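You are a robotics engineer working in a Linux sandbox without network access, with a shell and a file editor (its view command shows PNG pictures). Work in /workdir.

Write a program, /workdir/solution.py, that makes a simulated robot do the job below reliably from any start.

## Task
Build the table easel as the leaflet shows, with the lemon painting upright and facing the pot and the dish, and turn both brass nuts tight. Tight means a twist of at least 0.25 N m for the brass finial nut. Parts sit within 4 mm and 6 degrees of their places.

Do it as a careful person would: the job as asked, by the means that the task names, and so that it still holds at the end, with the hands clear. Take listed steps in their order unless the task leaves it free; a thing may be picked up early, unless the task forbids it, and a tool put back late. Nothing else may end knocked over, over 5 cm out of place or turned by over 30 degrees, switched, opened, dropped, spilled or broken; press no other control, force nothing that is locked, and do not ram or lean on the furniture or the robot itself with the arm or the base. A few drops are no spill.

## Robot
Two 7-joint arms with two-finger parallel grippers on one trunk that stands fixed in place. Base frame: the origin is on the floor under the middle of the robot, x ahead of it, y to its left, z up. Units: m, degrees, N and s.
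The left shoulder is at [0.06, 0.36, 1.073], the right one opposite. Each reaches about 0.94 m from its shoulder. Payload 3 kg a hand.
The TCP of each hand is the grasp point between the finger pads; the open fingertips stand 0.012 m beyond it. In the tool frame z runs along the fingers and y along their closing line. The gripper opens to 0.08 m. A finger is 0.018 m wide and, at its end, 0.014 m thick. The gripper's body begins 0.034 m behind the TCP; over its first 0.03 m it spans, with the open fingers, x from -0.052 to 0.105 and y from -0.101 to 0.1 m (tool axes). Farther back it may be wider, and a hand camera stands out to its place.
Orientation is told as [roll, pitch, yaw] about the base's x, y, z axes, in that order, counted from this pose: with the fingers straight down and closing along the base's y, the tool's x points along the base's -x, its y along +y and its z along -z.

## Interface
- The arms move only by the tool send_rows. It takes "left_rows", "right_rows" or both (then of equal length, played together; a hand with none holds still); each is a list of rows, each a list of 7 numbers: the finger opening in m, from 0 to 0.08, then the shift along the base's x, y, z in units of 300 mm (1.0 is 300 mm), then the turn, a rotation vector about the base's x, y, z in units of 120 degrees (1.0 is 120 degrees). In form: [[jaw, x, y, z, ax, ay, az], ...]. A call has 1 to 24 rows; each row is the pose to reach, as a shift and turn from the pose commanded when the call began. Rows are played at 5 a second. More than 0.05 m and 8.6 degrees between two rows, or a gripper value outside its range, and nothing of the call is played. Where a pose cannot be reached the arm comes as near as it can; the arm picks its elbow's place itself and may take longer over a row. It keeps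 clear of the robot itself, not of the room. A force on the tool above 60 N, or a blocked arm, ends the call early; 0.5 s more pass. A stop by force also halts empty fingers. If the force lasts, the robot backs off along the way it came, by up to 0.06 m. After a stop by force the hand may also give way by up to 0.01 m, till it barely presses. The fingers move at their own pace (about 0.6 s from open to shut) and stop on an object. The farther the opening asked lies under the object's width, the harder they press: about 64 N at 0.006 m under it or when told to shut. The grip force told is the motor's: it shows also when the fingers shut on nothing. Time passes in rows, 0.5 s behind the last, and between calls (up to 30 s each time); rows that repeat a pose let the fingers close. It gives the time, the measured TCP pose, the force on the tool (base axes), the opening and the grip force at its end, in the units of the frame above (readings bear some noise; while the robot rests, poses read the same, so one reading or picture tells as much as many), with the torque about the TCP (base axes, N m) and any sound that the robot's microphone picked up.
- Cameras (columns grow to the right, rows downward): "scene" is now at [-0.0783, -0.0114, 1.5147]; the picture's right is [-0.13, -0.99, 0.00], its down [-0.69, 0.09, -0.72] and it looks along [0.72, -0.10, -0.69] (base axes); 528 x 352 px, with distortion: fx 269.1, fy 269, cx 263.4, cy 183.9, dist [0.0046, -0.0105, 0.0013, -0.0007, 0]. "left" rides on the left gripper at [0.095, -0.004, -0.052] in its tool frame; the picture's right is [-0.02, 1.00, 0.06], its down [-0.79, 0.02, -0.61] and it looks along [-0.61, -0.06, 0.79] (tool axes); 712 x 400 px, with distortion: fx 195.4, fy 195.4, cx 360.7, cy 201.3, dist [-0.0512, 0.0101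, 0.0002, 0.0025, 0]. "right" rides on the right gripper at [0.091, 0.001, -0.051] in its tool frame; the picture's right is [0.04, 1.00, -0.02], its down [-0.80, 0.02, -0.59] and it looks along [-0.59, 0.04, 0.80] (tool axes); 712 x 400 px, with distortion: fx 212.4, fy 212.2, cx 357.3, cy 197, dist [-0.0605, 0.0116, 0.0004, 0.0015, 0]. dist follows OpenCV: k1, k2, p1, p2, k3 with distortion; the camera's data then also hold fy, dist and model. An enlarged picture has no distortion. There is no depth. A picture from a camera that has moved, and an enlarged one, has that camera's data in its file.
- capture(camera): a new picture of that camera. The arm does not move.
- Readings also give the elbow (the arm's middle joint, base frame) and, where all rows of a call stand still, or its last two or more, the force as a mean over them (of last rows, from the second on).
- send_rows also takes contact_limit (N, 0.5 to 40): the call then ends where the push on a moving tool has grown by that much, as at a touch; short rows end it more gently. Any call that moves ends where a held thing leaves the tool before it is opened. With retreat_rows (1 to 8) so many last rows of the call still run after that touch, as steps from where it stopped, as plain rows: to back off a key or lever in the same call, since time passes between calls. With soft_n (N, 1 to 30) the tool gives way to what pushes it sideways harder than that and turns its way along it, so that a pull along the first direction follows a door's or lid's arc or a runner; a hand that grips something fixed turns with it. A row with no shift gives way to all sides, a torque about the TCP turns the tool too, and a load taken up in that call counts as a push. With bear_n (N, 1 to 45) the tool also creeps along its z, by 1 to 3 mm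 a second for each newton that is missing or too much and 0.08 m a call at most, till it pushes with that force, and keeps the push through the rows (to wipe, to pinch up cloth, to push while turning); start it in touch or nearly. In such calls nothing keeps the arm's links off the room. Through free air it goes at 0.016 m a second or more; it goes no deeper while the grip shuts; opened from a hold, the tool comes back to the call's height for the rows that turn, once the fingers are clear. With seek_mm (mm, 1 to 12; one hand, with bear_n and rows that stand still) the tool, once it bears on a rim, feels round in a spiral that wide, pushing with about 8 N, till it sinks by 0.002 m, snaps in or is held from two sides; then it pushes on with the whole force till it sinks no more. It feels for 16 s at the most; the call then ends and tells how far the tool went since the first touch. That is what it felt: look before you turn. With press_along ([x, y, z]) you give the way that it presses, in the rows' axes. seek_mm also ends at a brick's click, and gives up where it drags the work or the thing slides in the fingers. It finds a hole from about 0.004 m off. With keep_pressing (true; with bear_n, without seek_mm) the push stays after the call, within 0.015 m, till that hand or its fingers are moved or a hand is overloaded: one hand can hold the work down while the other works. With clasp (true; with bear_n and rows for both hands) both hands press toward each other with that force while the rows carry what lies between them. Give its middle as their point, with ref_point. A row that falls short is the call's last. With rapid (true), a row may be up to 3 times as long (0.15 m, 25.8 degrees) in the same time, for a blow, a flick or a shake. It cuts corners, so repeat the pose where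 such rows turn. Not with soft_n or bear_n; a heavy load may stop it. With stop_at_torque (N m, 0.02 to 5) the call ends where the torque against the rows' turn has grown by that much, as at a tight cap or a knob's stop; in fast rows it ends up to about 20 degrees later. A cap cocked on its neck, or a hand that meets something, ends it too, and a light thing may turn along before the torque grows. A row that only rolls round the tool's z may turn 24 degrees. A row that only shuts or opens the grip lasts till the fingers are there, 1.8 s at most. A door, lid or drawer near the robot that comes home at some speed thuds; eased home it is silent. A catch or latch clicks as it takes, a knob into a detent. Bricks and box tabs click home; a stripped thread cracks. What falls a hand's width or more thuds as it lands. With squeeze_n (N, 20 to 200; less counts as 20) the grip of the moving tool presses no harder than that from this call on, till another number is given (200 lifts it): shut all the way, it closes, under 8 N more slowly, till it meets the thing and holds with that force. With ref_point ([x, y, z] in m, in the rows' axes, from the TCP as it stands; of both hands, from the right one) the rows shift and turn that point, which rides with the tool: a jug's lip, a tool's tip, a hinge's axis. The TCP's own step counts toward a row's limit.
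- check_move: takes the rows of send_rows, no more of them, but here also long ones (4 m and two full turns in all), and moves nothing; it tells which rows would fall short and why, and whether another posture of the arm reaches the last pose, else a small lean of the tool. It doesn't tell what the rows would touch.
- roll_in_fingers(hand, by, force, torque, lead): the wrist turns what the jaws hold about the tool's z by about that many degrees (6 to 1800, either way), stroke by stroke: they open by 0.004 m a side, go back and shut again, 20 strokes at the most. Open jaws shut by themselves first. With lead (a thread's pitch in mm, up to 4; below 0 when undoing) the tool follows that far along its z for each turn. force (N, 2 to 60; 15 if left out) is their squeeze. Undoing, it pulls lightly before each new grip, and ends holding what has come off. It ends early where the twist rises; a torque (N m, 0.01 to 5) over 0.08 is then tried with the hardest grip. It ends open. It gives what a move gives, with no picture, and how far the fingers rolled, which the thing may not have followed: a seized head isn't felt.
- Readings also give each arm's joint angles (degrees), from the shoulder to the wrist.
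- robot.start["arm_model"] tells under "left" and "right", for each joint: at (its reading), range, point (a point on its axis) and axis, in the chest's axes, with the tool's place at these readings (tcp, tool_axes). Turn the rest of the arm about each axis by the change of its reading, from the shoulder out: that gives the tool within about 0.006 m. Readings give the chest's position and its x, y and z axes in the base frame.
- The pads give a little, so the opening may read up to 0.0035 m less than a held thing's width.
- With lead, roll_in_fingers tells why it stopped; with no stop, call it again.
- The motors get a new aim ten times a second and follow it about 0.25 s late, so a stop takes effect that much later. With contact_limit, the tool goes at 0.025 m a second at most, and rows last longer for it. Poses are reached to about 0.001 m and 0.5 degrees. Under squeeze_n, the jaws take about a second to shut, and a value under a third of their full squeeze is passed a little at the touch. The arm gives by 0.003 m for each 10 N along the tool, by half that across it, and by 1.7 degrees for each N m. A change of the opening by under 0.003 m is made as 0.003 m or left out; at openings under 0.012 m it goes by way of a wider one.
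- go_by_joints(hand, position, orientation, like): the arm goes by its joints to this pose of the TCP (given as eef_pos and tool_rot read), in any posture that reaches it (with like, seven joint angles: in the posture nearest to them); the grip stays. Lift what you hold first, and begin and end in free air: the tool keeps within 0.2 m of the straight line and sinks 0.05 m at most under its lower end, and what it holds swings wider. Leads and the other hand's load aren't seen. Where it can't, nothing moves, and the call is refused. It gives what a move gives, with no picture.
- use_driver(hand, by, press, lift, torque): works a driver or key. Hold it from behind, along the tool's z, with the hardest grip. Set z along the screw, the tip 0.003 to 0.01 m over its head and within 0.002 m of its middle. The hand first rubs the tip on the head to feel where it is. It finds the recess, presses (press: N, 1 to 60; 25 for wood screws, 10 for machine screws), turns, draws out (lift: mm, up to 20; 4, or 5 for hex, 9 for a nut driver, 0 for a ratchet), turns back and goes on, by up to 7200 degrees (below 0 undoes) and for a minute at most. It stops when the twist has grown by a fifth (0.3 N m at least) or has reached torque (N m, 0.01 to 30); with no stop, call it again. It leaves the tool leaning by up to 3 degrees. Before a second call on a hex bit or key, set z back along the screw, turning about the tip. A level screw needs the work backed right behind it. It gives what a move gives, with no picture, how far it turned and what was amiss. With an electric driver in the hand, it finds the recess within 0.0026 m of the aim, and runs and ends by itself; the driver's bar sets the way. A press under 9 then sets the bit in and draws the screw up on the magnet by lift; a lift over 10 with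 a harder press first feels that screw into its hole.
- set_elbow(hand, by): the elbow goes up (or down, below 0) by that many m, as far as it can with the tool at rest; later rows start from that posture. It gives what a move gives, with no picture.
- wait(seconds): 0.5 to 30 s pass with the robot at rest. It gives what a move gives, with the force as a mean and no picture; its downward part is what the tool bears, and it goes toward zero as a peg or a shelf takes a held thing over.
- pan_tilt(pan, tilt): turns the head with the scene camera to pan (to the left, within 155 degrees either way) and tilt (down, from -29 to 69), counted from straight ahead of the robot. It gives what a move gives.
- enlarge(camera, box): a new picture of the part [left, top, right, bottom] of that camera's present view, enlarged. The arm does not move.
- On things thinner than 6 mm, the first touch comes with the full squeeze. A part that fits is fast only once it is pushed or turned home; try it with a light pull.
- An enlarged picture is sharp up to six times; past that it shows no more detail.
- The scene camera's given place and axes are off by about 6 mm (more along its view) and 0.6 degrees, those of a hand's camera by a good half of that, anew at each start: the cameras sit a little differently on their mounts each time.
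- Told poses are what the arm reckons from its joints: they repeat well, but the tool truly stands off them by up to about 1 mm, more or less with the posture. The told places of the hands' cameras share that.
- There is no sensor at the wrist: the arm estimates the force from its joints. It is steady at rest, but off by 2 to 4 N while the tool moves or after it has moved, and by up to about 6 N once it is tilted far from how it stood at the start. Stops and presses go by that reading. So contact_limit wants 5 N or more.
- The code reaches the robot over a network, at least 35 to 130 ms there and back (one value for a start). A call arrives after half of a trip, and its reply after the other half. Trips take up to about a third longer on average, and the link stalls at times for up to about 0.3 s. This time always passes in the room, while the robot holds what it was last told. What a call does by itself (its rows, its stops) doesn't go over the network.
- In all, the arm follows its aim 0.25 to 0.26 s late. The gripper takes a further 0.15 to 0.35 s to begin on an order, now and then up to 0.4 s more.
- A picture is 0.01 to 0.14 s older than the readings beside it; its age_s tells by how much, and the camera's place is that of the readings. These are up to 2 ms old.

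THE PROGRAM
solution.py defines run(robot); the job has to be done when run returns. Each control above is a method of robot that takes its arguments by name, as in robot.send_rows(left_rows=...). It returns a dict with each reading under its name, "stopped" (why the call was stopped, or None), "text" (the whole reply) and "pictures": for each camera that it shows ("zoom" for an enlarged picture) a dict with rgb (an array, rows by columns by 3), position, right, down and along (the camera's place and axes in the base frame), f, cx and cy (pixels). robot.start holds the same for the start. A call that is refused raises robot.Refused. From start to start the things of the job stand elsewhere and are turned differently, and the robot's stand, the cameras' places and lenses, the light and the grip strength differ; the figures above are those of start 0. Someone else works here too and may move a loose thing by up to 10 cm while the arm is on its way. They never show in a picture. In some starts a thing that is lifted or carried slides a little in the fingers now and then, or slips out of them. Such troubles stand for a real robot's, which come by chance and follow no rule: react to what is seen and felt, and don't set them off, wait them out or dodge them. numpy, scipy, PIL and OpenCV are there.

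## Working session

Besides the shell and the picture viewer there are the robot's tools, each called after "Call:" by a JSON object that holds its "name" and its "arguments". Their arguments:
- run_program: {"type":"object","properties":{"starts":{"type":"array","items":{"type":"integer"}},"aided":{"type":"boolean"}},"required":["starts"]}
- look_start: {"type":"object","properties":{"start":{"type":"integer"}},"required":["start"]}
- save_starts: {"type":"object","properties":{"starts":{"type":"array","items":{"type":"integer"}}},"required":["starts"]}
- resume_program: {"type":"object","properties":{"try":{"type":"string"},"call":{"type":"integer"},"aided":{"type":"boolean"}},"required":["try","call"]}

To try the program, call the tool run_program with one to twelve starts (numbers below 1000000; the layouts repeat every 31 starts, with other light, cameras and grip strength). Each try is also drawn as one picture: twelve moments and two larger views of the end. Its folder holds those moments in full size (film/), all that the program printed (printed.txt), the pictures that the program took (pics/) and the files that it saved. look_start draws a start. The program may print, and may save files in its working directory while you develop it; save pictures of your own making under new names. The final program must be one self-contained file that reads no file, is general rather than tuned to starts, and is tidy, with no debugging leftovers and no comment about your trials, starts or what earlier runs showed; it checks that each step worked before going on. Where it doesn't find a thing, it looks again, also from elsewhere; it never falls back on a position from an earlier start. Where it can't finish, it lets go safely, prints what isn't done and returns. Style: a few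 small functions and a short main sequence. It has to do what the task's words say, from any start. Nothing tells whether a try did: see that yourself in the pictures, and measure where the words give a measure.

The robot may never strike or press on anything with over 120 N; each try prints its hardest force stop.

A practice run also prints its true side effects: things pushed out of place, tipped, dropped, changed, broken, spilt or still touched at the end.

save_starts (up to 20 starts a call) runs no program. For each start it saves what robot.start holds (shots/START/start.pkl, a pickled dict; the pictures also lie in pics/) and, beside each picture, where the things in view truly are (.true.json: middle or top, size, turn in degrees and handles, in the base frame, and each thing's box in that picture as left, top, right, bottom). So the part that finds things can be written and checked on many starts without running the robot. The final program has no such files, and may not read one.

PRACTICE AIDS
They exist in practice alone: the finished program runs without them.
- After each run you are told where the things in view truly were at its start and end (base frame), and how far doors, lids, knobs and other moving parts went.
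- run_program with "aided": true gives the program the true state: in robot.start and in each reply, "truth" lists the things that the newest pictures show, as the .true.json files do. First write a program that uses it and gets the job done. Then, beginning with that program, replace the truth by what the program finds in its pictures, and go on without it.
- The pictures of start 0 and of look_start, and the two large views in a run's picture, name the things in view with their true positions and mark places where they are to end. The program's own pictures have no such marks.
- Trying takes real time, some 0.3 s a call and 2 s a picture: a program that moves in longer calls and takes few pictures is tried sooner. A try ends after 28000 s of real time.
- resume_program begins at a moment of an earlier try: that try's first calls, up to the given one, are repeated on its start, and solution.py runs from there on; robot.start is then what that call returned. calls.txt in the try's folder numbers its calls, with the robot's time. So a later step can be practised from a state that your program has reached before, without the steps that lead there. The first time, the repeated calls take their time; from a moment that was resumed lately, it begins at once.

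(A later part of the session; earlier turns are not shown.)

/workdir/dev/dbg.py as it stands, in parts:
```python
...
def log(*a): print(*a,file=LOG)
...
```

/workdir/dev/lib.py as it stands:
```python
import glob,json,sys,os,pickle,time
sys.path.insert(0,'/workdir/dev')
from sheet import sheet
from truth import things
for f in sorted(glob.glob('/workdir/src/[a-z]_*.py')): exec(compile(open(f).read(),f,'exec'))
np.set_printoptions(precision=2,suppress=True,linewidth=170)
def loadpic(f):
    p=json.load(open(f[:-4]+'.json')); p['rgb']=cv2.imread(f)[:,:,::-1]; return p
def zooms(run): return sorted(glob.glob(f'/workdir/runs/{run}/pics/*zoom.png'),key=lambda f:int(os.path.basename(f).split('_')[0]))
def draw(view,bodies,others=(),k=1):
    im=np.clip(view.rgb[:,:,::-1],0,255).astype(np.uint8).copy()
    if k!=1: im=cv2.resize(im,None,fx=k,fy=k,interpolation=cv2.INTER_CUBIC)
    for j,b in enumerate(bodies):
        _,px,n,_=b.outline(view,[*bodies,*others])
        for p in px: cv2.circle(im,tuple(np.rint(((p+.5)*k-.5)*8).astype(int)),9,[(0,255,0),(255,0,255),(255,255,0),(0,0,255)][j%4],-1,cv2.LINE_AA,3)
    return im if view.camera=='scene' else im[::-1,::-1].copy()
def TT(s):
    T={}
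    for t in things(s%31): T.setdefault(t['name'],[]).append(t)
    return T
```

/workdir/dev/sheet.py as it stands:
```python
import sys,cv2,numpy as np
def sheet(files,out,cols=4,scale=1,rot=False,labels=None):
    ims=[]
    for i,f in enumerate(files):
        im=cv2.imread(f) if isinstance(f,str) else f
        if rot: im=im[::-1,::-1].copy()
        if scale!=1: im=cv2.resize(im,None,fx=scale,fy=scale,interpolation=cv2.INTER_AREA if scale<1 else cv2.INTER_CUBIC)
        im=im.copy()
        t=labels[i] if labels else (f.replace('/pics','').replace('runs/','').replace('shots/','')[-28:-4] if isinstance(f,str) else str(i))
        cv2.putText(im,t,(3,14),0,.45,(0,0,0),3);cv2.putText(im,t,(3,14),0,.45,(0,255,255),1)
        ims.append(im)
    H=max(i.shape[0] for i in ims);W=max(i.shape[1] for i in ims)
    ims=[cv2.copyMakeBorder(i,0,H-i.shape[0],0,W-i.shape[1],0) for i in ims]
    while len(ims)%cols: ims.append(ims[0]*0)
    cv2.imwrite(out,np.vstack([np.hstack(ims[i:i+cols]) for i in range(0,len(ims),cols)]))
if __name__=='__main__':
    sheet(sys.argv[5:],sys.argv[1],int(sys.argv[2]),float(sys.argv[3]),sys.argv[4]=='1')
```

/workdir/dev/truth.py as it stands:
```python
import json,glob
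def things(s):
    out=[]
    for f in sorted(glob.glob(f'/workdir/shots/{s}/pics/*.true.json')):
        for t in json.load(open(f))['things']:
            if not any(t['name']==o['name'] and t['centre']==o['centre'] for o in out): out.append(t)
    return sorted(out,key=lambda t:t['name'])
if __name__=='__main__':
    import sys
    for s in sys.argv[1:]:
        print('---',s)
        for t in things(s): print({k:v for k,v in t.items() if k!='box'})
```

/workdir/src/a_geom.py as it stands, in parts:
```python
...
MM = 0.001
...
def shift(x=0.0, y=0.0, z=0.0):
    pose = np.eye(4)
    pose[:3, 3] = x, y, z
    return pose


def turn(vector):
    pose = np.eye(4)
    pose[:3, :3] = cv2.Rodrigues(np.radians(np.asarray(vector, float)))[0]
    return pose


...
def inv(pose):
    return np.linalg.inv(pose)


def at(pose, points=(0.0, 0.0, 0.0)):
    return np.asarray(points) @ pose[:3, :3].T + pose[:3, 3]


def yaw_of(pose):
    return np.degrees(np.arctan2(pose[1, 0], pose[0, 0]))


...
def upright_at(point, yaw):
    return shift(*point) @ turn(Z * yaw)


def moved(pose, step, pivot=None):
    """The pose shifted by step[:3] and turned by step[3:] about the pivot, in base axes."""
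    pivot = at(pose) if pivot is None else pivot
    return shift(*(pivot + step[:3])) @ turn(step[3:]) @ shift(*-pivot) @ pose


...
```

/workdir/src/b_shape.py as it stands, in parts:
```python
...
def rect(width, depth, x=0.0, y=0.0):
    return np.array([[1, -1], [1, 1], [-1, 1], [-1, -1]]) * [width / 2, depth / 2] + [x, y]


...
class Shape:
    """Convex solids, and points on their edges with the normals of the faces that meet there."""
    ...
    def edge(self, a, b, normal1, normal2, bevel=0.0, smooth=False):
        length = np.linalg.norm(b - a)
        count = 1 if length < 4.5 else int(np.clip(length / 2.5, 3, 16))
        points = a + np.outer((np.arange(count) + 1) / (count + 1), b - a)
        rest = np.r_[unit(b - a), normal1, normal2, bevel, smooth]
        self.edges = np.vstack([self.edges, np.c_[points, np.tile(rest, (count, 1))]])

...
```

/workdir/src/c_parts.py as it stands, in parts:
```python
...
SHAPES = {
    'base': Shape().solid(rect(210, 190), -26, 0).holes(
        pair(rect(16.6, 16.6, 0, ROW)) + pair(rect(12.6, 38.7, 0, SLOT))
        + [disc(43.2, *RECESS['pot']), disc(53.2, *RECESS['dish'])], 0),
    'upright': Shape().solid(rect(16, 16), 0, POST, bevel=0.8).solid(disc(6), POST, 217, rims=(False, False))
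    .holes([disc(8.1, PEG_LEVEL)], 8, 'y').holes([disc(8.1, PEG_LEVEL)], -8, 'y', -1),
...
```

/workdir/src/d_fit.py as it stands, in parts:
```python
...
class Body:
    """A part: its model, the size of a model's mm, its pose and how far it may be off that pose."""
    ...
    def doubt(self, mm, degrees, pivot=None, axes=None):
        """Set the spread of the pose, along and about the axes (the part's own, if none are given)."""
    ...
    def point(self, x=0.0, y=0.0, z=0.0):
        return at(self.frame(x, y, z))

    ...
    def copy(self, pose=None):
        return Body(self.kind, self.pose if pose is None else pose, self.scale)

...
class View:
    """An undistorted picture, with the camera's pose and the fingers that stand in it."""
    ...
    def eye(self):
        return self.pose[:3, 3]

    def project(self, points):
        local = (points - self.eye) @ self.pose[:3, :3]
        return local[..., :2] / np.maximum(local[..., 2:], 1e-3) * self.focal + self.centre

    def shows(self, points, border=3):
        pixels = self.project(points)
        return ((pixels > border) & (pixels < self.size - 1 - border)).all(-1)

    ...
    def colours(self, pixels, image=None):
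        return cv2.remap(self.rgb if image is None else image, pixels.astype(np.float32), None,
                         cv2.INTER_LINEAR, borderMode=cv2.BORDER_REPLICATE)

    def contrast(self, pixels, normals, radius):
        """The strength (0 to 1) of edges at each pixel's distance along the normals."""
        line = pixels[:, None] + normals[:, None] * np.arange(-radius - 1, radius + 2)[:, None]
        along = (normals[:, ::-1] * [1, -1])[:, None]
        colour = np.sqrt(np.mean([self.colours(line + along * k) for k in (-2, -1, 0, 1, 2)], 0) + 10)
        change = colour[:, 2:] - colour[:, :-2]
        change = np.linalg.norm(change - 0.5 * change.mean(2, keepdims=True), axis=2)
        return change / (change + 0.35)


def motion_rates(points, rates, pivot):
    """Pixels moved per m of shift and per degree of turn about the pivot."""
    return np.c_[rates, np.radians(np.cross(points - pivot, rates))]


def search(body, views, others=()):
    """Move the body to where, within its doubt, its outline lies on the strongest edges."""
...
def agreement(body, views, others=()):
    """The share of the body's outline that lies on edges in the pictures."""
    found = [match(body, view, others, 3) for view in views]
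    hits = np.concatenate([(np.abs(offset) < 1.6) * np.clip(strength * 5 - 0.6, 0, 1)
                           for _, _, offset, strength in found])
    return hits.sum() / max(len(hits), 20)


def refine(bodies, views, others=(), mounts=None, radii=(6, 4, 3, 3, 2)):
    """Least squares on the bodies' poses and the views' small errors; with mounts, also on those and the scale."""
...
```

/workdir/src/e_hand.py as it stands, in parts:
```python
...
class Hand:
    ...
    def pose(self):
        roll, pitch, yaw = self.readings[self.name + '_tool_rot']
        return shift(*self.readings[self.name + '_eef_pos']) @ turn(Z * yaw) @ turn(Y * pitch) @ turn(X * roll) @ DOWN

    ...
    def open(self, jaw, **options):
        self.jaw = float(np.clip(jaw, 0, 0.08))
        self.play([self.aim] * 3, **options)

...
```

View /workdir/dev/s.png

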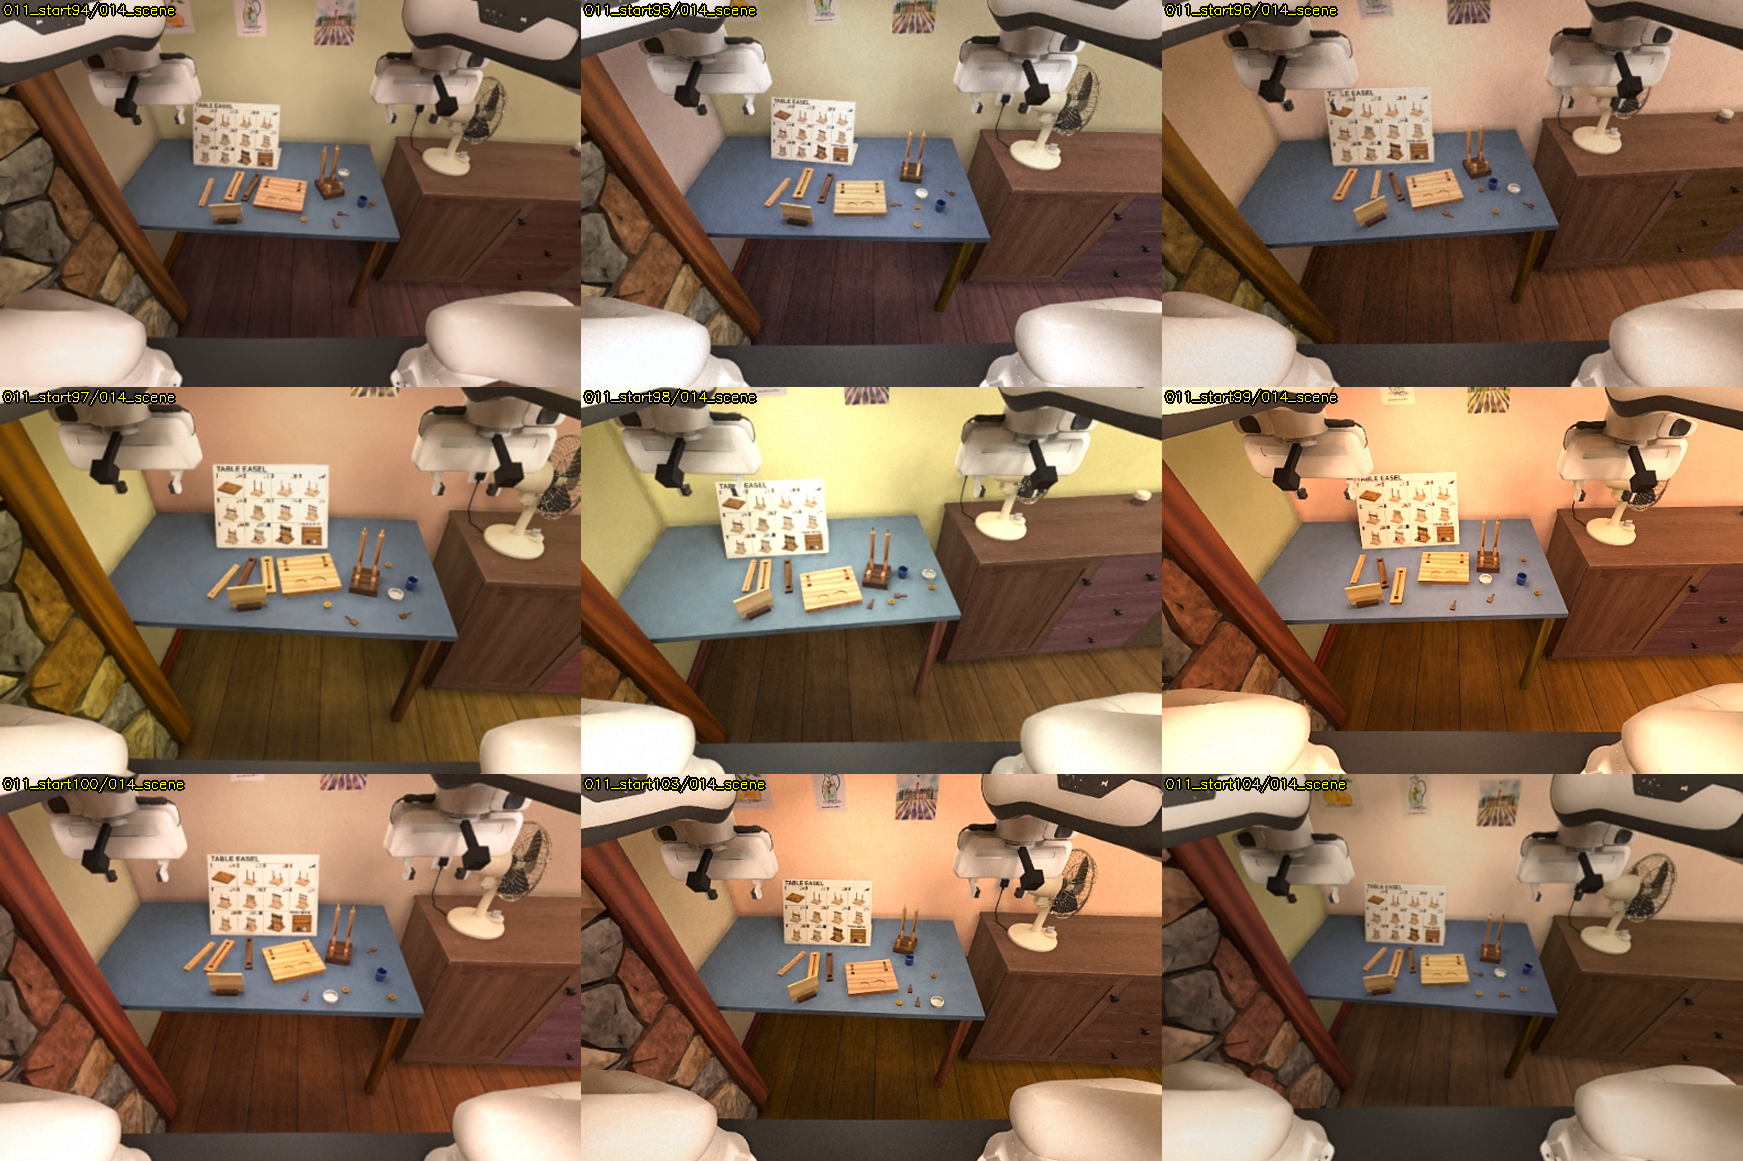

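```bash
cd /workdir && cat > dev/c7.py <<'EOF'
from lib import *
CELL=.002
GRID=np.stack(np.meshgrid(np.arange(.40,1.12,CELL),np.arange(-.6,.66,CELL),indexing='ij'),2)
def level(z): return np.dstack([GRID,np.full(GRID.shape[:2],z)])
def clutter(view,z):
    """How unlike the bare table each pixel looks, from 0 to 1."""
    tone=np.log(view.rgb+8)@np.array([[1,0,-1],[-.5,1,-.5],[1/3,1/3,1/3]],np.float32).T
    px=np.stack(np.meshgrid(*map(np.arange,view.size)),2)
    u,v=(px/view.size-.5).transpose(2,0,1)
    terms=np.stack([u*0+1,u,v,u*u,u*v,v*v],2)
    t,T=tone[::6,::6].reshape(-1,3),terms[::6,::6].reshape(-1,6)
    bare=np.abs(t[:,0]-np.percentile(t[:,0],20))<.12
    for _ in range(6):
        fit=np.linalg.solve(T[bare].T@T[bare]+np.diag([0,1,1,1,1,1])*.5,T[bare].T@t[bare])
        bare=np.linalg.norm((t-T@fit)/[.1,.06,.3],axis=1)<1
    d=tone-terms@fit
    d[...,2]=np.maximum(d[...,2],-.3*d[...,2])
    return np.clip(np.linalg.norm(d/[.3,.2,.6],axis=2)*2-1,0,1).astype(np.float32)
def load(run):
    names=['scene']*2+['left']*2+['right']*2+['left']*2+['right']*2
    return [View(loadpic(f),n) for f,n in zip(zooms(run),names)]
def truth(run):
    T={}
    for tr in pickle.load(open(f'/workdir/runs/{run}/truth.pkl','rb')):
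        for t in tr or []:
            l=T.setdefault(t['name'],[])
            if not any(o['centre']==t['centre'] for o in l): l.append(t)
    return T
def hull(views,z):
    P=level(z); m=np.ones(GRID.shape[:2],np.float32)
    for v in views: m=np.minimum(m,np.where(v.shows(P),v.colours(v.project(P),v.fg),1))
    return m
if __name__=='__main__':
    ims=[]
    for s in range(93,105):
        run=f'011_start{s}'; vs=load(run); z=truth(run)['easel base'][0]['foot_top_z'][0]
        t0=time.time()
        for v in vs: v.fg=clutter(v,z)
        ims.append(cv2.cvtColor((hull(vs,z+.004)[::-1,::-1]*255).astype(np.uint8),8)); print(time.time()-t0)
    sheet(ims,'/workdir/dev/s.png',3,1)
EOF
cd dev && python c7.py | tail -2
```

```text
0.5382835865020752
0.46236515045166016
```

View /workdir/dev/s.png

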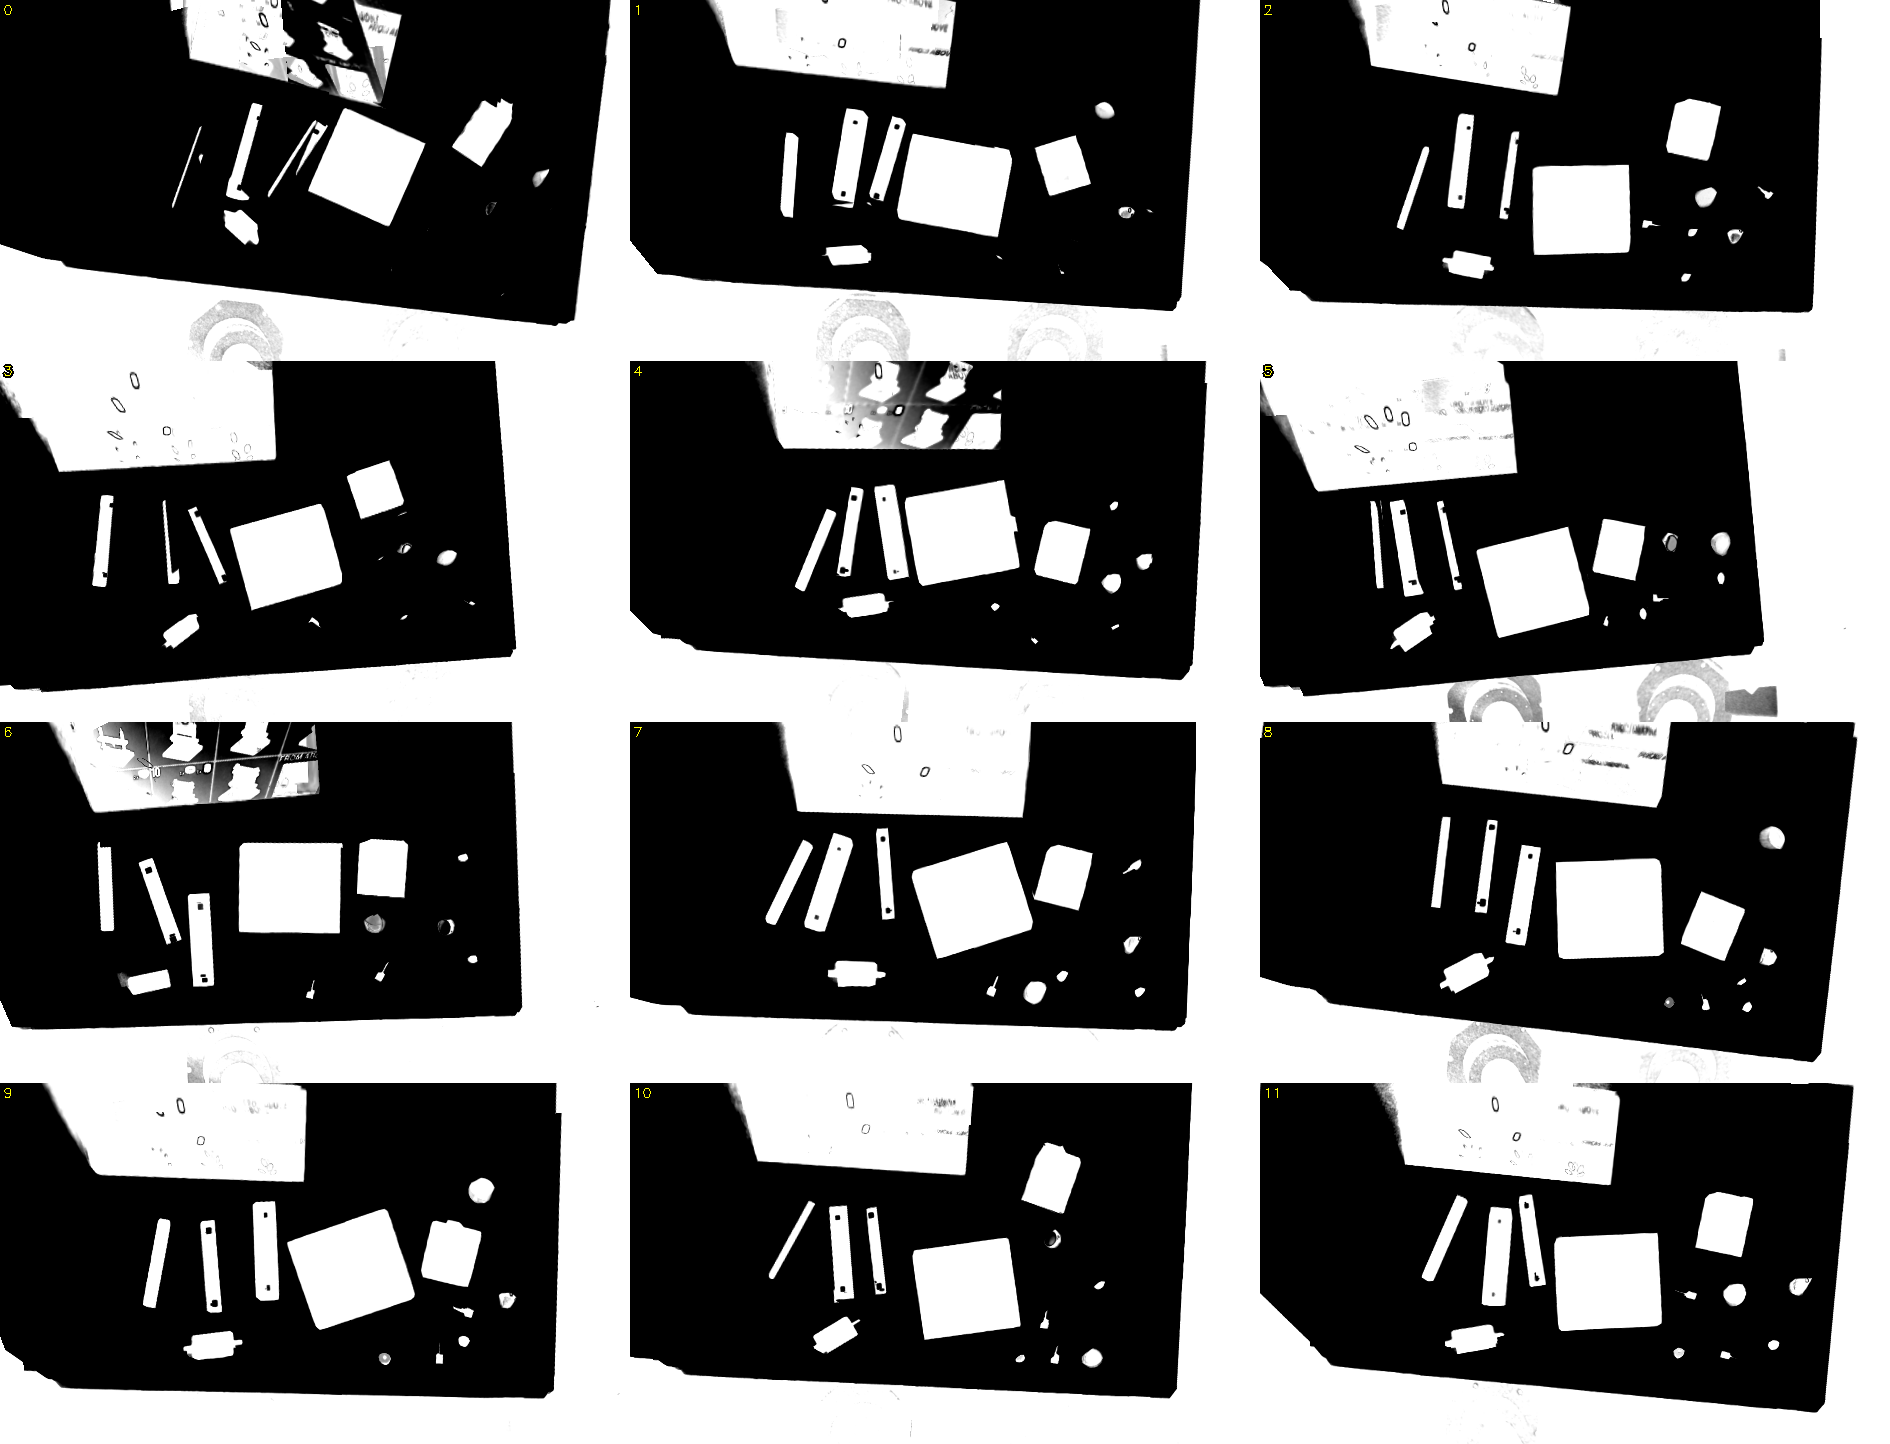

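```bash
cd /workdir && cat > src/d2_find.py <<'EOF'
EOF
rm src/d2_find.py; cat > dev/c8.py <<'EOF'
from c7 import *
def edge_map(views,z):
    """Edges on a level plane, as complex numbers whose angle is twice that of the edge's normal."""
    P=level(z); total=np.zeros(GRID.shape[:2],np.complex64); count=np.zeros(GRID.shape[:2])
    for v in views:
        flat=np.sqrt(v.colours(v.project(P))+10); flat-=.5*flat.mean(2,keepdims=True)
        g=cv2.Sobel(flat,-1,0,1)/4+1j*cv2.Sobel(flat,-1,1,0)/4
        e=(g**2).sum(2); seen=v.shows(P,5)
        total+=seen*e/(np.abs(e)+.5**2); count+=seen
    return total/(count+1)
def candidates(kind,rest,scale,z,views,count=8,blur=0,cache={}):
    E=SHAPES[kind].edges; R=rest[:3,:3]
    pts,tan,n1,n2=at(rest,E[:,:3])*scale,E[:,3:6]@R.T,E[:,6:9]@R[2],E[:,9:12]@R[2]
    keep=(np.abs(tan[:,2])<.05)&np.where(E[:,13]>0,n1*n2<=0,np.maximum(n1,n2)>.2)
    pts,tan=pts[keep],tan[keep]; lift=z-at(rest,SHAPES[kind].corners)[:,2].min()*scale
    levels=np.round(pts[:,2]+lift,3); maps={h:edge_map(views,h) for h in set(levels)}
    if blur: maps={h:cv2.GaussianBlur(m.real,(0,0),blur)+1j*cv2.GaussianBlur(m.imag,(0,0),blur) for h,m in maps.items()}
    reach=np.linalg.norm(pts[:,:2],axis=1).max(); r=int(reach/CELL)+2
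    yaws=np.arange(0,360,min(15,np.degrees((2+2*blur)*CELL/reach)))
    best=np.full(GRID.shape[:2],-1.);arg=np.zeros(GRID.shape[:2])
    for yaw in yaws:
        p=at(turn(Z*yaw),pts); t=at(turn(Z*yaw),tan); w=-(t[:,0]+1j*t[:,1])**2/len(p); idx=np.rint(p[:,:2]/CELL).astype(int)+r; s=0
        for h,m in maps.items():
            k=np.zeros((2*r+1,2*r+1),complex); np.add.at(k,tuple(idx[levels==h].T),w[levels==h])
            for part in (np.real,np.imag): s=s+cv2.filter2D(part(m).astype(np.float32),-1,part(k).astype(np.float32),borderType=cv2.BORDER_CONSTANT)
        arg[s>best]=yaw; best=np.maximum(best,s)
    peaks=np.argwhere(best==cv2.dilate(best,np.ones((9,9))))
    peaks=peaks[np.argsort(-best[tuple(peaks.T)])[:count]]
    return [(best[i,j],upright_at([*GRID[i,j],lift],arg[i,j])@rest) for i,j in peaks]
if __name__=='__main__':
  for s in range(93,105):
    run=f'011_start{s}'; vs=load(run); T=truth(run); t=T['easel base'][0]; t0=time.time()
    C=candidates('base',np.eye(4),.965e-3,.74,vs[2:],3,1.5); t1=time.time()
    print(s,t['centre'],t['yaw'],[(round(float(c),2),(at(p)[:2]*1000).round().tolist(),round(yaw_of(p))) for c,p in C],round(t1-t0,1))
EOF
cd dev && python c8.py
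```

```text
93 [0.781, -0.079, 0.754] -114.0 [(0.35, [782.0, -84.0], -113), (0.16, [778.0, -56.0], 159), (0.14, [808.0, -82.0], -24)] 3.1
94 [0.741, 0.011, 0.752] -101.0 [(0.27, [736.0, 12.0], -99), (0.15, [730.0, 38.0], 172), (0.13, [756.0, 24.0], -6)] 3.1
95 [0.701, 0.014, 0.745] -89.0 [(0.19, [694.0, 12.0], -90), (0.19, [694.0, 22.0], -90), (0.14, [678.0, 32.0], -179)] 2.9
96 [0.726, 0.083, 0.757] -75.0 [(0.3, [724.0, 82.0], -73), (0.13, [714.0, 60.0], 13), (0.13, [614.0, 54.0], 106)] 2.7
97 [0.773, -0.005, 0.753] -79.0 [(0.23, [768.0, -4.0], -82), (0.14, [756.0, 18.0], -170), (0.13, [764.0, 38.0], -82)] 3.1
98 [0.675, 0.11, 0.75] -76.0 [(0.24, [676.0, 112.0], -77), (0.13, [656.0, 122.0], -166), (0.13, [668.0, 84.0], 13)] 2.7
99 [0.782, 0.079, 0.76] -90.0 [(0.29, [790.0, 80.0], -90), (0.14, [780.0, 104.0], -179), (0.14, [764.0, 62.0], 0)] 2.5
100 [0.764, -0.025, 0.743] -72.0 [(0.18, [750.0, -20.0], -73), (0.13, [732.0, -10.0], -161), (0.12, [742.0, -48.0], 13)] 2.7
101 [0.744, -0.038, 0.759] -88.0 [(0.3, [746.0, -38.0], -90), (0.16, [738.0, -10.0], -179), (0.14, [746.0, 8.0], -95)] 2.7
102 [0.745, -0.046, 0.749] -71.0 [(0.27, [746.0, -48.0], -73), (0.23, [742.0, -36.0], -73), (0.14, [724.0, -28.0], -161)] 2.8
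103 [0.707, -0.015, 0.744] -82.0 [(0.22, [706.0, -14.0], -82), (0.14, [690.0, 8.0], -170), (0.14, [696.0, -32.0], 4)] 2.6
104 [0.724, -0.038, 0.762] -87.0 [(0.33, [724.0, -38.0], -86), (0.16, [712.0, -14.0], -174), (0.14, [700.0, -56.0], 4)] 2.7
```

```bash
cd /workdir && git init -q 2>/dev/null; mv src/e_hand.py src/f_hand.py; cat > src/e_find.py <<'EOF'
# ---------------------------------------------------------------- finding parts

CELL = 2 * MM


def edge_maps(views, grid, height):
    """How clearly the views agree on an edge in each cell of a level plane, for 12 directions."""
    points = np.dstack([grid, np.full(grid.shape[:2], height)]).astype(np.float32)
    total, count = 0, 1
    for view in views:
        flat = np.sqrt(view.colours(view.project(points)) + 10)
        flat -= 0.5 * flat.mean(2, keepdims=True)
        doubled = ((cv2.Sobel(flat, -1, 1, 0) - 1j * cv2.Sobel(flat, -1, 0, 1)) ** 2).sum(2)
        seen = view.shows(points, 5)
        total, count = total + seen * doubled / (np.abs(doubled) + 4), count + seen
    return [(total / count * np.exp(-2j * np.radians(15 * k))).real.clip(0).astype(np.float32) for k in range(12)]


def candidates(body, views, area, count, slack=1):
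    """The likeliest poses that the body takes by sliding and turning within the area."""
    points, tangent, normal1, normal2, _, smooth = np.split(body.shape.edges, [3, 6, 9, 12, 13], 1)
    up = np.c_[normal1 @ body.pose[2, :3], normal2 @ body.pose[2, :3]]
    points, tangent = at(body.pose, points * body.scale), tangent @ body.pose[:3, :3].T
    upper = np.where(smooth[:, 0] > 0, up.prod(1) <= 0, up.max(1) > 0.2)
    chosen = np.random.default_rng(0).permutation(np.flatnonzero(upper & (np.abs(tangent[:, 2]) < 0.05)))[:64]
    heights = points[chosen, 2].round(3)
    directions = np.degrees(np.arctan2(tangent[chosen, 1], tangent[chosen, 0]))
    arms = points[chosen] - body.point()
    reach = int(np.linalg.norm(arms[:, :2], axis=1).max() / CELL) + 1
    rows, columns = (np.ptp(area, axis=0) / CELL).astype(int)
    grid = area.min(0) + (np.moveaxis(np.indices((rows + 2 * reach, columns + 2 * reach)), 0, 2) - reach) * CELL
    maps = {height: [cv2.GaussianBlur(m, (0, 0), 0.6 * slack) for m in edge_maps(views, grid, height)]
            for height in set(heights)}
    best, best_yaw = np.zeros((2, rows, columns), np.float32)
    for yaw in np.arange(0, 360, min(15, np.degrees((1 + slack) / reach))):
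        cells = np.rint(at(turn(Z * yaw), arms)[:, :2] / CELL).astype(int) + reach
        score = sum(maps[height][round((direction + yaw) / 15) % 12][i:i + rows, j:j + columns]
                    for height, direction, (i, j) in zip(heights, directions, cells))
        best_yaw[score > best], best = yaw, np.maximum(best, score)
    peaks = np.argwhere((best == cv2.dilate(best, np.ones((7, 7)))) & (best > 0))
    peaks = peaks[np.argsort(-best[tuple(peaks.T)])[:count]]
    return [moved(body.pose, np.r_[grid[i + reach, j + reach] - body.point()[:2], 0, 0, 0, best_yaw[i, j]])
            for i, j in peaks]


EOF
cat > dev/c8.py <<'EOF'
from c7 import *
AREA=rect(.56,1.1,.74,.02)
NAME={'base':'easel base','upright':'easel upright','brace':'easel brace','peg':'ledge peg','ledge':'easel ledge','painting':'lemon painting','clamp':'dark clamp bar','rail':'easel head rail','pot':'blue water pot','dish':'white paint dish','nut':'brass finial nut','stand':'slotted block','rack':'parts block'}
def mid(b): c=b.shape.corners; return b.point(*(c.min(0)+c.max(0))/2)
def calib(vs):
    C=candidates(Body('base',shift(0,0,.765),.965e-3),vs[:2],AREA,3,3)
    B=[]
    for p in C:
        b=Body('base',p,.965e-3).doubt([12,12,10],[.05,.05,2]); search(b,vs[2:]); search(b.doubt(3,[.05,.05,1]),vs[2:]); B.append((agreement(b,vs[2:]),b))
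    a,b=max(B,key=lambda x:x[0]); M={c:np.eye(4) for c in ('left','right','scene')}
    refine([b.doubt(5,[.05,.05,2])],vs[2:],(),M,(10,8,6,4,3,2))
    c=b.copy().doubt([10,10,5],[.3,.3,.6]); search(c,vs[:2]); M['scene']=inv(vs[0].told)@b.pose@inv(c.pose)@vs[0].told
    for v in vs[:2]: v.pose=v.told@M['scene']
    refine([b.doubt(5,[.05,.05,2])],vs,(),M)
    return b,M,[round(x[0],2) for x in B]
if __name__=='__main__':
  for s in range(93,105):
    run=f'011_start{s}'; vs=load(run); T=truth(run); t=T['easel base'][0]; t0=time.time()
    b,M,a=calib(vs); z=b.point(0,0,-26)[2]
    print(s,a,round(agreement(b,vs),2),(mid(b)-t['centre'])*1000,round(b.scale*210,4),t['size'][0],round(time.time()-t0,1))
    for k in ('rack','stand','ledge','clamp','rail','dish','pot','nut','peg'):
        t0=time.time();C=candidates(Body(k,shift(0,0,z+(4*b.scale if k=='peg' else 0)),b.scale),vs,AREA,8); t1=time.time();out=[]
        for p in C:
            o=Body(k,p,b.scale).doubt([1.5,1.5,.3],[.1,.1,3]); search(o,vs,[b]); d=min([np.linalg.norm(mid(o)-t['centre']) for t in T.get(NAME[k],[])]+[1])
            out.append(f"{agreement(o,vs,[b]):.2f}{'*' if d<.005 else ''}")
        if s<97: print('  ',k,*out,round(t1-t0,1),round(time.time()-t1,1))
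    if s>=96: break
EOF
cd dev && python c8.py
```

```text
93 [np.float32(0.67), np.float32(0.46), np.float32(0.44)] 0.97 [-0.97  0.16  1.18] 0.1966 0.197 1.5
   rack 0.94 0.61 0.52 0.64 0.59 0.60 0.60 0.54 0.8 0.3
   stand 0.00 0.48 0.00 1.00 0.67 0.00 0.59 0.00 0.6 0.2
   ledge 0.94* 0.72 0.71 0.60 0.65 0.46 0.52 0.51 1.0 0.5
   clamp 0.98* 0.46 0.57 0.55 0.57 0.50 0.58 0.48 0.9 0.4
   rail 0.96* 0.60 0.61 0.64 0.69 0.70 0.52 0.62 1.2 0.4
   dish 0.92* 0.00 0.51 0.00 0.48 0.52 0.50 0.58 0.6 0.3
   pot 0.75* 0.61 0.61 0.50 0.53 0.55 0.40 0.54 0.5 0.4
   nut 0.94* 0.85* 0.61 0.59 0.63 0.47 0.53 0.63 0.5 0.3
   peg 0.97* 0.97* 0.58 0.57 0.58 0.62 0.53 0.53 0.9 0.2
94 [np.float32(0.77), np.float32(0.37), np.float32(0.4)] 0.97 [ 0.75  0.63 -6.91] 0.2016 0.202 1.3
   rack 0.50 0.58 0.87 0.63 0.57 0.57 0.59 0.51 0.8 0.3
   stand 0.47 0.56 0.76 0.00 0.15 0.00 0.57 0.65 0.6 0.2
   ledge 0.99 0.69 0.69 0.63 0.59 0.46 0.41 0.48 1.0 0.4
   clamp 0.98 0.45 0.48 0.48 0.49 0.47 0.50 0.55 1.0 0.3
   rail 0.99 0.57 0.65 0.60 0.64 0.64 0.49 0.52 1.0 0.3
   dish 0.79 0.00 0.51 0.44 0.46 0.00 0.48 0.43 0.5 0.3
   pot 0.78 0.48 0.56 0.49 0.43 0.47 0.40 0.56 0.6 0.3
   nut 0.91 0.79 0.52 0.40 0.65 0.53 0.62 0.38 0.4 0.2
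   peg 0.97 0.98 0.72 0.70 0.68 0.74 0.77 0.74 0.7 0.2
95 [np.float32(0.63), np.float32(0.45), np.float32(0.38)] 0.97 [-2.04  0.09 -4.13] 0.1962 0.196 1.4
   rack 0.90 0.57 0.61 0.66 0.63 0.54 0.61 0.58 0.6 0.3
   stand 0.50 0.58 0.00 0.00 0.00 0.00 0.00 1.00 0.6 0.2
   ledge 0.99* 0.76 0.70 0.59 0.61 0.46 0.56 0.50 0.8 0.5
   clamp 0.96* 0.48 0.50 0.55 0.48 0.51 0.53 0.68 0.9 0.3
   rail 0.99 0.58 0.59 0.71 0.70 0.52 0.59 0.53 1.0 0.3
   dish 0.78* 0.00 0.54 0.49 0.47 0.00 0.47 0.52 0.6 0.2
   pot 0.74 0.52 0.56 0.46 0.40 0.46 0.35 0.38 0.5 0.3
   nut 0.87* 0.89* 0.62 0.39 0.56 0.45 0.65 0.42 0.3 0.2
   peg 0.98* 0.98 0.77 0.60 0.54 0.47 0.48 0.56 0.7 0.2
96 [np.float32(0.59), np.float64(0.5), np.float32(0.42)] 0.98 [-0.45  0.47 -5.5 ] 0.1958 0.195 1.2
   rack 0.93 0.67 0.54 0.71 0.59 0.71 0.63 0.47 0.7 0.3
   stand 0.51 0.54 0.00 1.00 0.00 0.00 0.68 0.00 0.5 0.2
   ledge 0.99 0.73 0.72 0.66 0.62 0.57 0.47 0.51 0.8 0.4
   clamp 0.97 0.51 0.53 0.55 0.56 0.65 0.52 0.52 0.9 0.3
   rail 0.97 0.60 0.70 0.69 0.70 0.66 0.65 0.54 0.9 0.3
   dish 0.83 0.00 0.51 0.50 0.49 0.00 0.45 0.49 0.5 0.2
   pot 0.75 0.62 0.62 0.55 0.44 0.55 0.43 0.45 0.5 0.3
   nut 0.84 0.84 0.60 0.71 0.44 0.65 0.51 0.54 0.4 0.3
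   peg 0.99 0.99 0.60 0.66 0.67 0.76 0.62 0.57 0.7 0.2
```

```bash
cd /workdir && python - <<'EOF'
import re
s=open('src/d_fit.py').read()
old=s[s.index("        along = (normals[:, ::-1]"):s.index("def motion_rates")]
new='''        tangents = (normals[:, ::-1] * [1, -1])[:, None]
        strip = np.sqrt(np.array([self.colours(line + tangents * k) for k in (-2, -1, 0, 1, 2)]) + 10)
        strip -= 0.5 * strip.mean(3, keepdims=True)
        across = np.linalg.norm((strip[:, :, 2:] - strip[:, :, :-2]).mean(0), axis=2)
        along = np.linalg.norm((strip[3:] - strip[:2]).sum(0)[:, 1:-1] / 3, axis=2)
        return across / (across + 0.35) * np.clip(1 - 4 * (along / (across + 0.05)) ** 2, 0, 1)


'''
s=s.replace(old,new)
open('src/d_fit.py','w').write(s)
s=open('src/e_find.py').read()
s=s.replace("""    up = np.c_[normal1 @ body.pose[2, :3], normal2 @ body.pose[2, :3]]
""","""    sharp = (smooth[:, 0] == 0) | (normal1 @ body.pose[2, :3] * (normal2 @ body.pose[2, :3]) <= 0)
""").replace("""    upper = np.where(smooth[:, 0] > 0, up.prod(1) <= 0, up.max(1) > 0.2)
""","").replace("upper & ","sharp & ")
open('src/e_find.py','w').write(s)
EOF
cd dev && sed -i "s/'rack','stand',/'rack','painting','stand',/; s/d<.005/d<.009/; s/if s>=96: break/if s>=95: break/" c8.py && python c8.py
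```

```text
93 [np.float32(0.65), np.float32(0.32), np.float32(0.28)] 0.94 [-1.06 -0.03  2.38] 0.1966 0.197 1.7
   rack 0.86 0.44 0.50 0.39 0.54 0.58 0.47 0.60 1.0 0.3
   painting 0.80* 0.29 0.24 0.31 0.35 0.30 0.29 0.34 1.0 0.3
   stand 0.44 0.40 0.29 0.26 0.00 0.29 0.61 0.00 0.9 0.3
   ledge 0.89* 0.60 0.60 0.45 0.41 0.43 0.51 0.36 1.4 0.5
   clamp 0.93* 0.47 0.33 0.52 0.45 0.47 0.32 0.35 1.3 0.4
   rail 0.92* 0.51 0.48 0.50 0.45 0.40 0.50 0.39 1.4 0.4
   dish 0.90* 0.30 0.00 0.27 0.00 0.28 0.41 0.27 0.9 0.3
   pot 0.77* 0.41 0.41 0.29 0.38 0.26 0.22 0.29 0.7 0.4
   nut 0.87* 0.91* 0.42 0.45 0.50 0.38 0.51 0.40 0.7 0.3
   peg 0.82* 0.79* 0.52 0.45 0.45 0.46 0.42 0.57 1.0 0.2
94 [np.float32(0.72), np.float32(0.25), np.float32(0.23)] 0.95 [ 0.9   0.44 -6.19] 0.2021 0.202 1.4
   rack 0.81 0.47 0.48 0.57 0.59 0.48 0.43 0.44 1.0 0.3
   painting 0.77* 0.28 0.29 0.29 0.33 0.33 0.33 0.30 0.9 0.3
   stand 0.38 0.39 0.00 0.34 0.00 0.00 0.24 0.22 0.9 0.2
   ledge 0.95* 0.61 0.59 0.51 0.35 0.40 0.45 0.32 1.6 0.5
   clamp 0.95* 0.51 0.30 0.36 0.45 0.47 0.30 0.34 1.2 0.3
   rail 0.93* 0.48 0.48 0.49 0.45 0.41 0.32 0.35 1.3 0.3
   dish 0.76* 0.29 0.28 0.00 0.00 0.22 0.26 0.47 0.7 0.2
   pot 0.75* 0.32 0.38 0.23 0.25 0.34 0.21 0.34 0.7 0.3
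   nut 0.89* 0.71* 0.34 0.41 0.46 0.35 0.46 0.37 0.6 0.2
   peg 0.80* 0.81* 0.47 0.45 0.40 0.46 0.61 0.57 0.9 0.2
95 [np.float32(0.6), np.float32(0.36), np.float32(0.33)] 0.94 [-1.9  -0.24 -2.85] 0.1965 0.196 1.7
   rack 0.84 0.62 0.48 0.56 0.52 0.45 0.43 0.38 1.1 0.3
   painting 0.78* 0.45 0.33 0.28 0.25 0.29 0.26 0.28 1.1 0.3
   stand 0.36 0.40 0.00 0.00 0.79 0.09 0.97 0.00 1.0 0.2
   ledge 0.95* 0.59 0.65 0.48 0.47 0.44 0.37 0.37 1.5 0.5
   clamp 0.94* 0.42 0.46 0.43 0.36 0.31 0.34 0.00 1.3 0.3
   rail 0.91* 0.49 0.52 0.54 0.47 0.57 0.37 0.39 1.3 0.3
   dish 0.81* 0.32 0.32 0.00 0.24 0.37 0.00 0.42 0.8 0.3
   pot 0.74* 0.41 0.34 0.40 0.27 0.27 0.35 0.27 0.8 0.4
   nut 0.89* 0.88* 0.39 0.46 0.52 0.52 0.37 0.34 0.7 0.2
   peg 0.77* 0.74* 0.48 0.71 0.42 0.44 0.44 0.40 1.2 0.3
```

```bash
cd /workdir/dev && cat c4.py | head -8; cat > c9.py <<'EOF'
from c8 import *
def undist(p):
    K=np.array([[p['f'],0,p['cx']],[0,p['fy'],p['cy']],[0,0,1]]); q=dict(p); q['rgb']=cv2.undistort(np.ascontiguousarray(p['rgb']),K,np.array(p['dist'],float)); return q
S=Shape(); S.edge(X*0,X*400,Z,-Y); S.edge(X*0,Y*400,Z,-X); SHAPES['table']=S
def setup(s):
    run=f'011_start{s}'; vs=load(run); T=truth(run); t=T['easel base'][0]
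    b,M,a=calib(vs); b.pose[2,3]=t['foot_top_z'][1]; 
    refine([b.doubt([5,5,.05],[.05,.05,2])],vs,(),M,(10,8,6,4,3,2));z=b.point(0,0,-26)[2]
    C=candidates(Body('table',shift(0,0,z),MM),vs,rect(.3,.5,.5,-.42),3,3)
    o=Body('table',C[0],MM).doubt([3,3,.1],[.01,.01,1]); search(o,vs); print(s,round(agreement(o,vs),2),at(o.pose)*1000,yaw_of(o.pose))
    return run,vs,b,M,o
if __name__=='__main__':
  ims=[]
  for s in (99,93):
    run,vs,b,M,o=setup(s)
    V=[View(undist(loadpic(f'/workdir/runs/{run}/pics/{n}_{c}.png')),c,M[c]) for n,c in (('014','scene'),('000','right'),('018','left'),('024','right'))]
    pickle.dump((o.pose,[(v.pose,v.focal,v.centre) for v in V]),open(f'/tmp/room{s}.pkl','wb'))
    for v in V:
        im=np.clip(v.rgb[:,:,::-1],0,255).astype(np.uint8).copy()
        for x in range(0,712,50):
            for y in range(0,400,50): cv2.circle(im,(x,y),2 if x%100==0 and y%100==0 else 1,(0,255,0),-1)
        ims.append(im)
  sheet(ims,'s.png',2,1.25)
EOF
python c9.py
```

```text
from lib import *
def undist(p):
    K=np.array([[p['f'],0,p['cx']],[0,p['fy'],p['cy']],[0,0,1]]); K2=K.copy(); K2[1,1]=p['f']
    return dict(p,rgb=cv2.undistort(np.ascontiguousarray(p['rgb']),K,np.array(p['dist'],float),None,K2))
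if __name__=='__main__':
  ims=[]
  for s in (0,2,3,5,8,12,16,21,25,29):
    st=pickle.load(open(f'/workdir/shots/{s}/start.pkl','rb')); v=View(undist(st['pictures']['scene']),'scene'); z=TT(s)['easel base'][0]['foot_top_z'][0]
99 0.93 [ 550.74 -382.42  746.96] 2.362861175129268
93 0.99 [ 482.04 -481.75  741.63] -6.759476840307726
```

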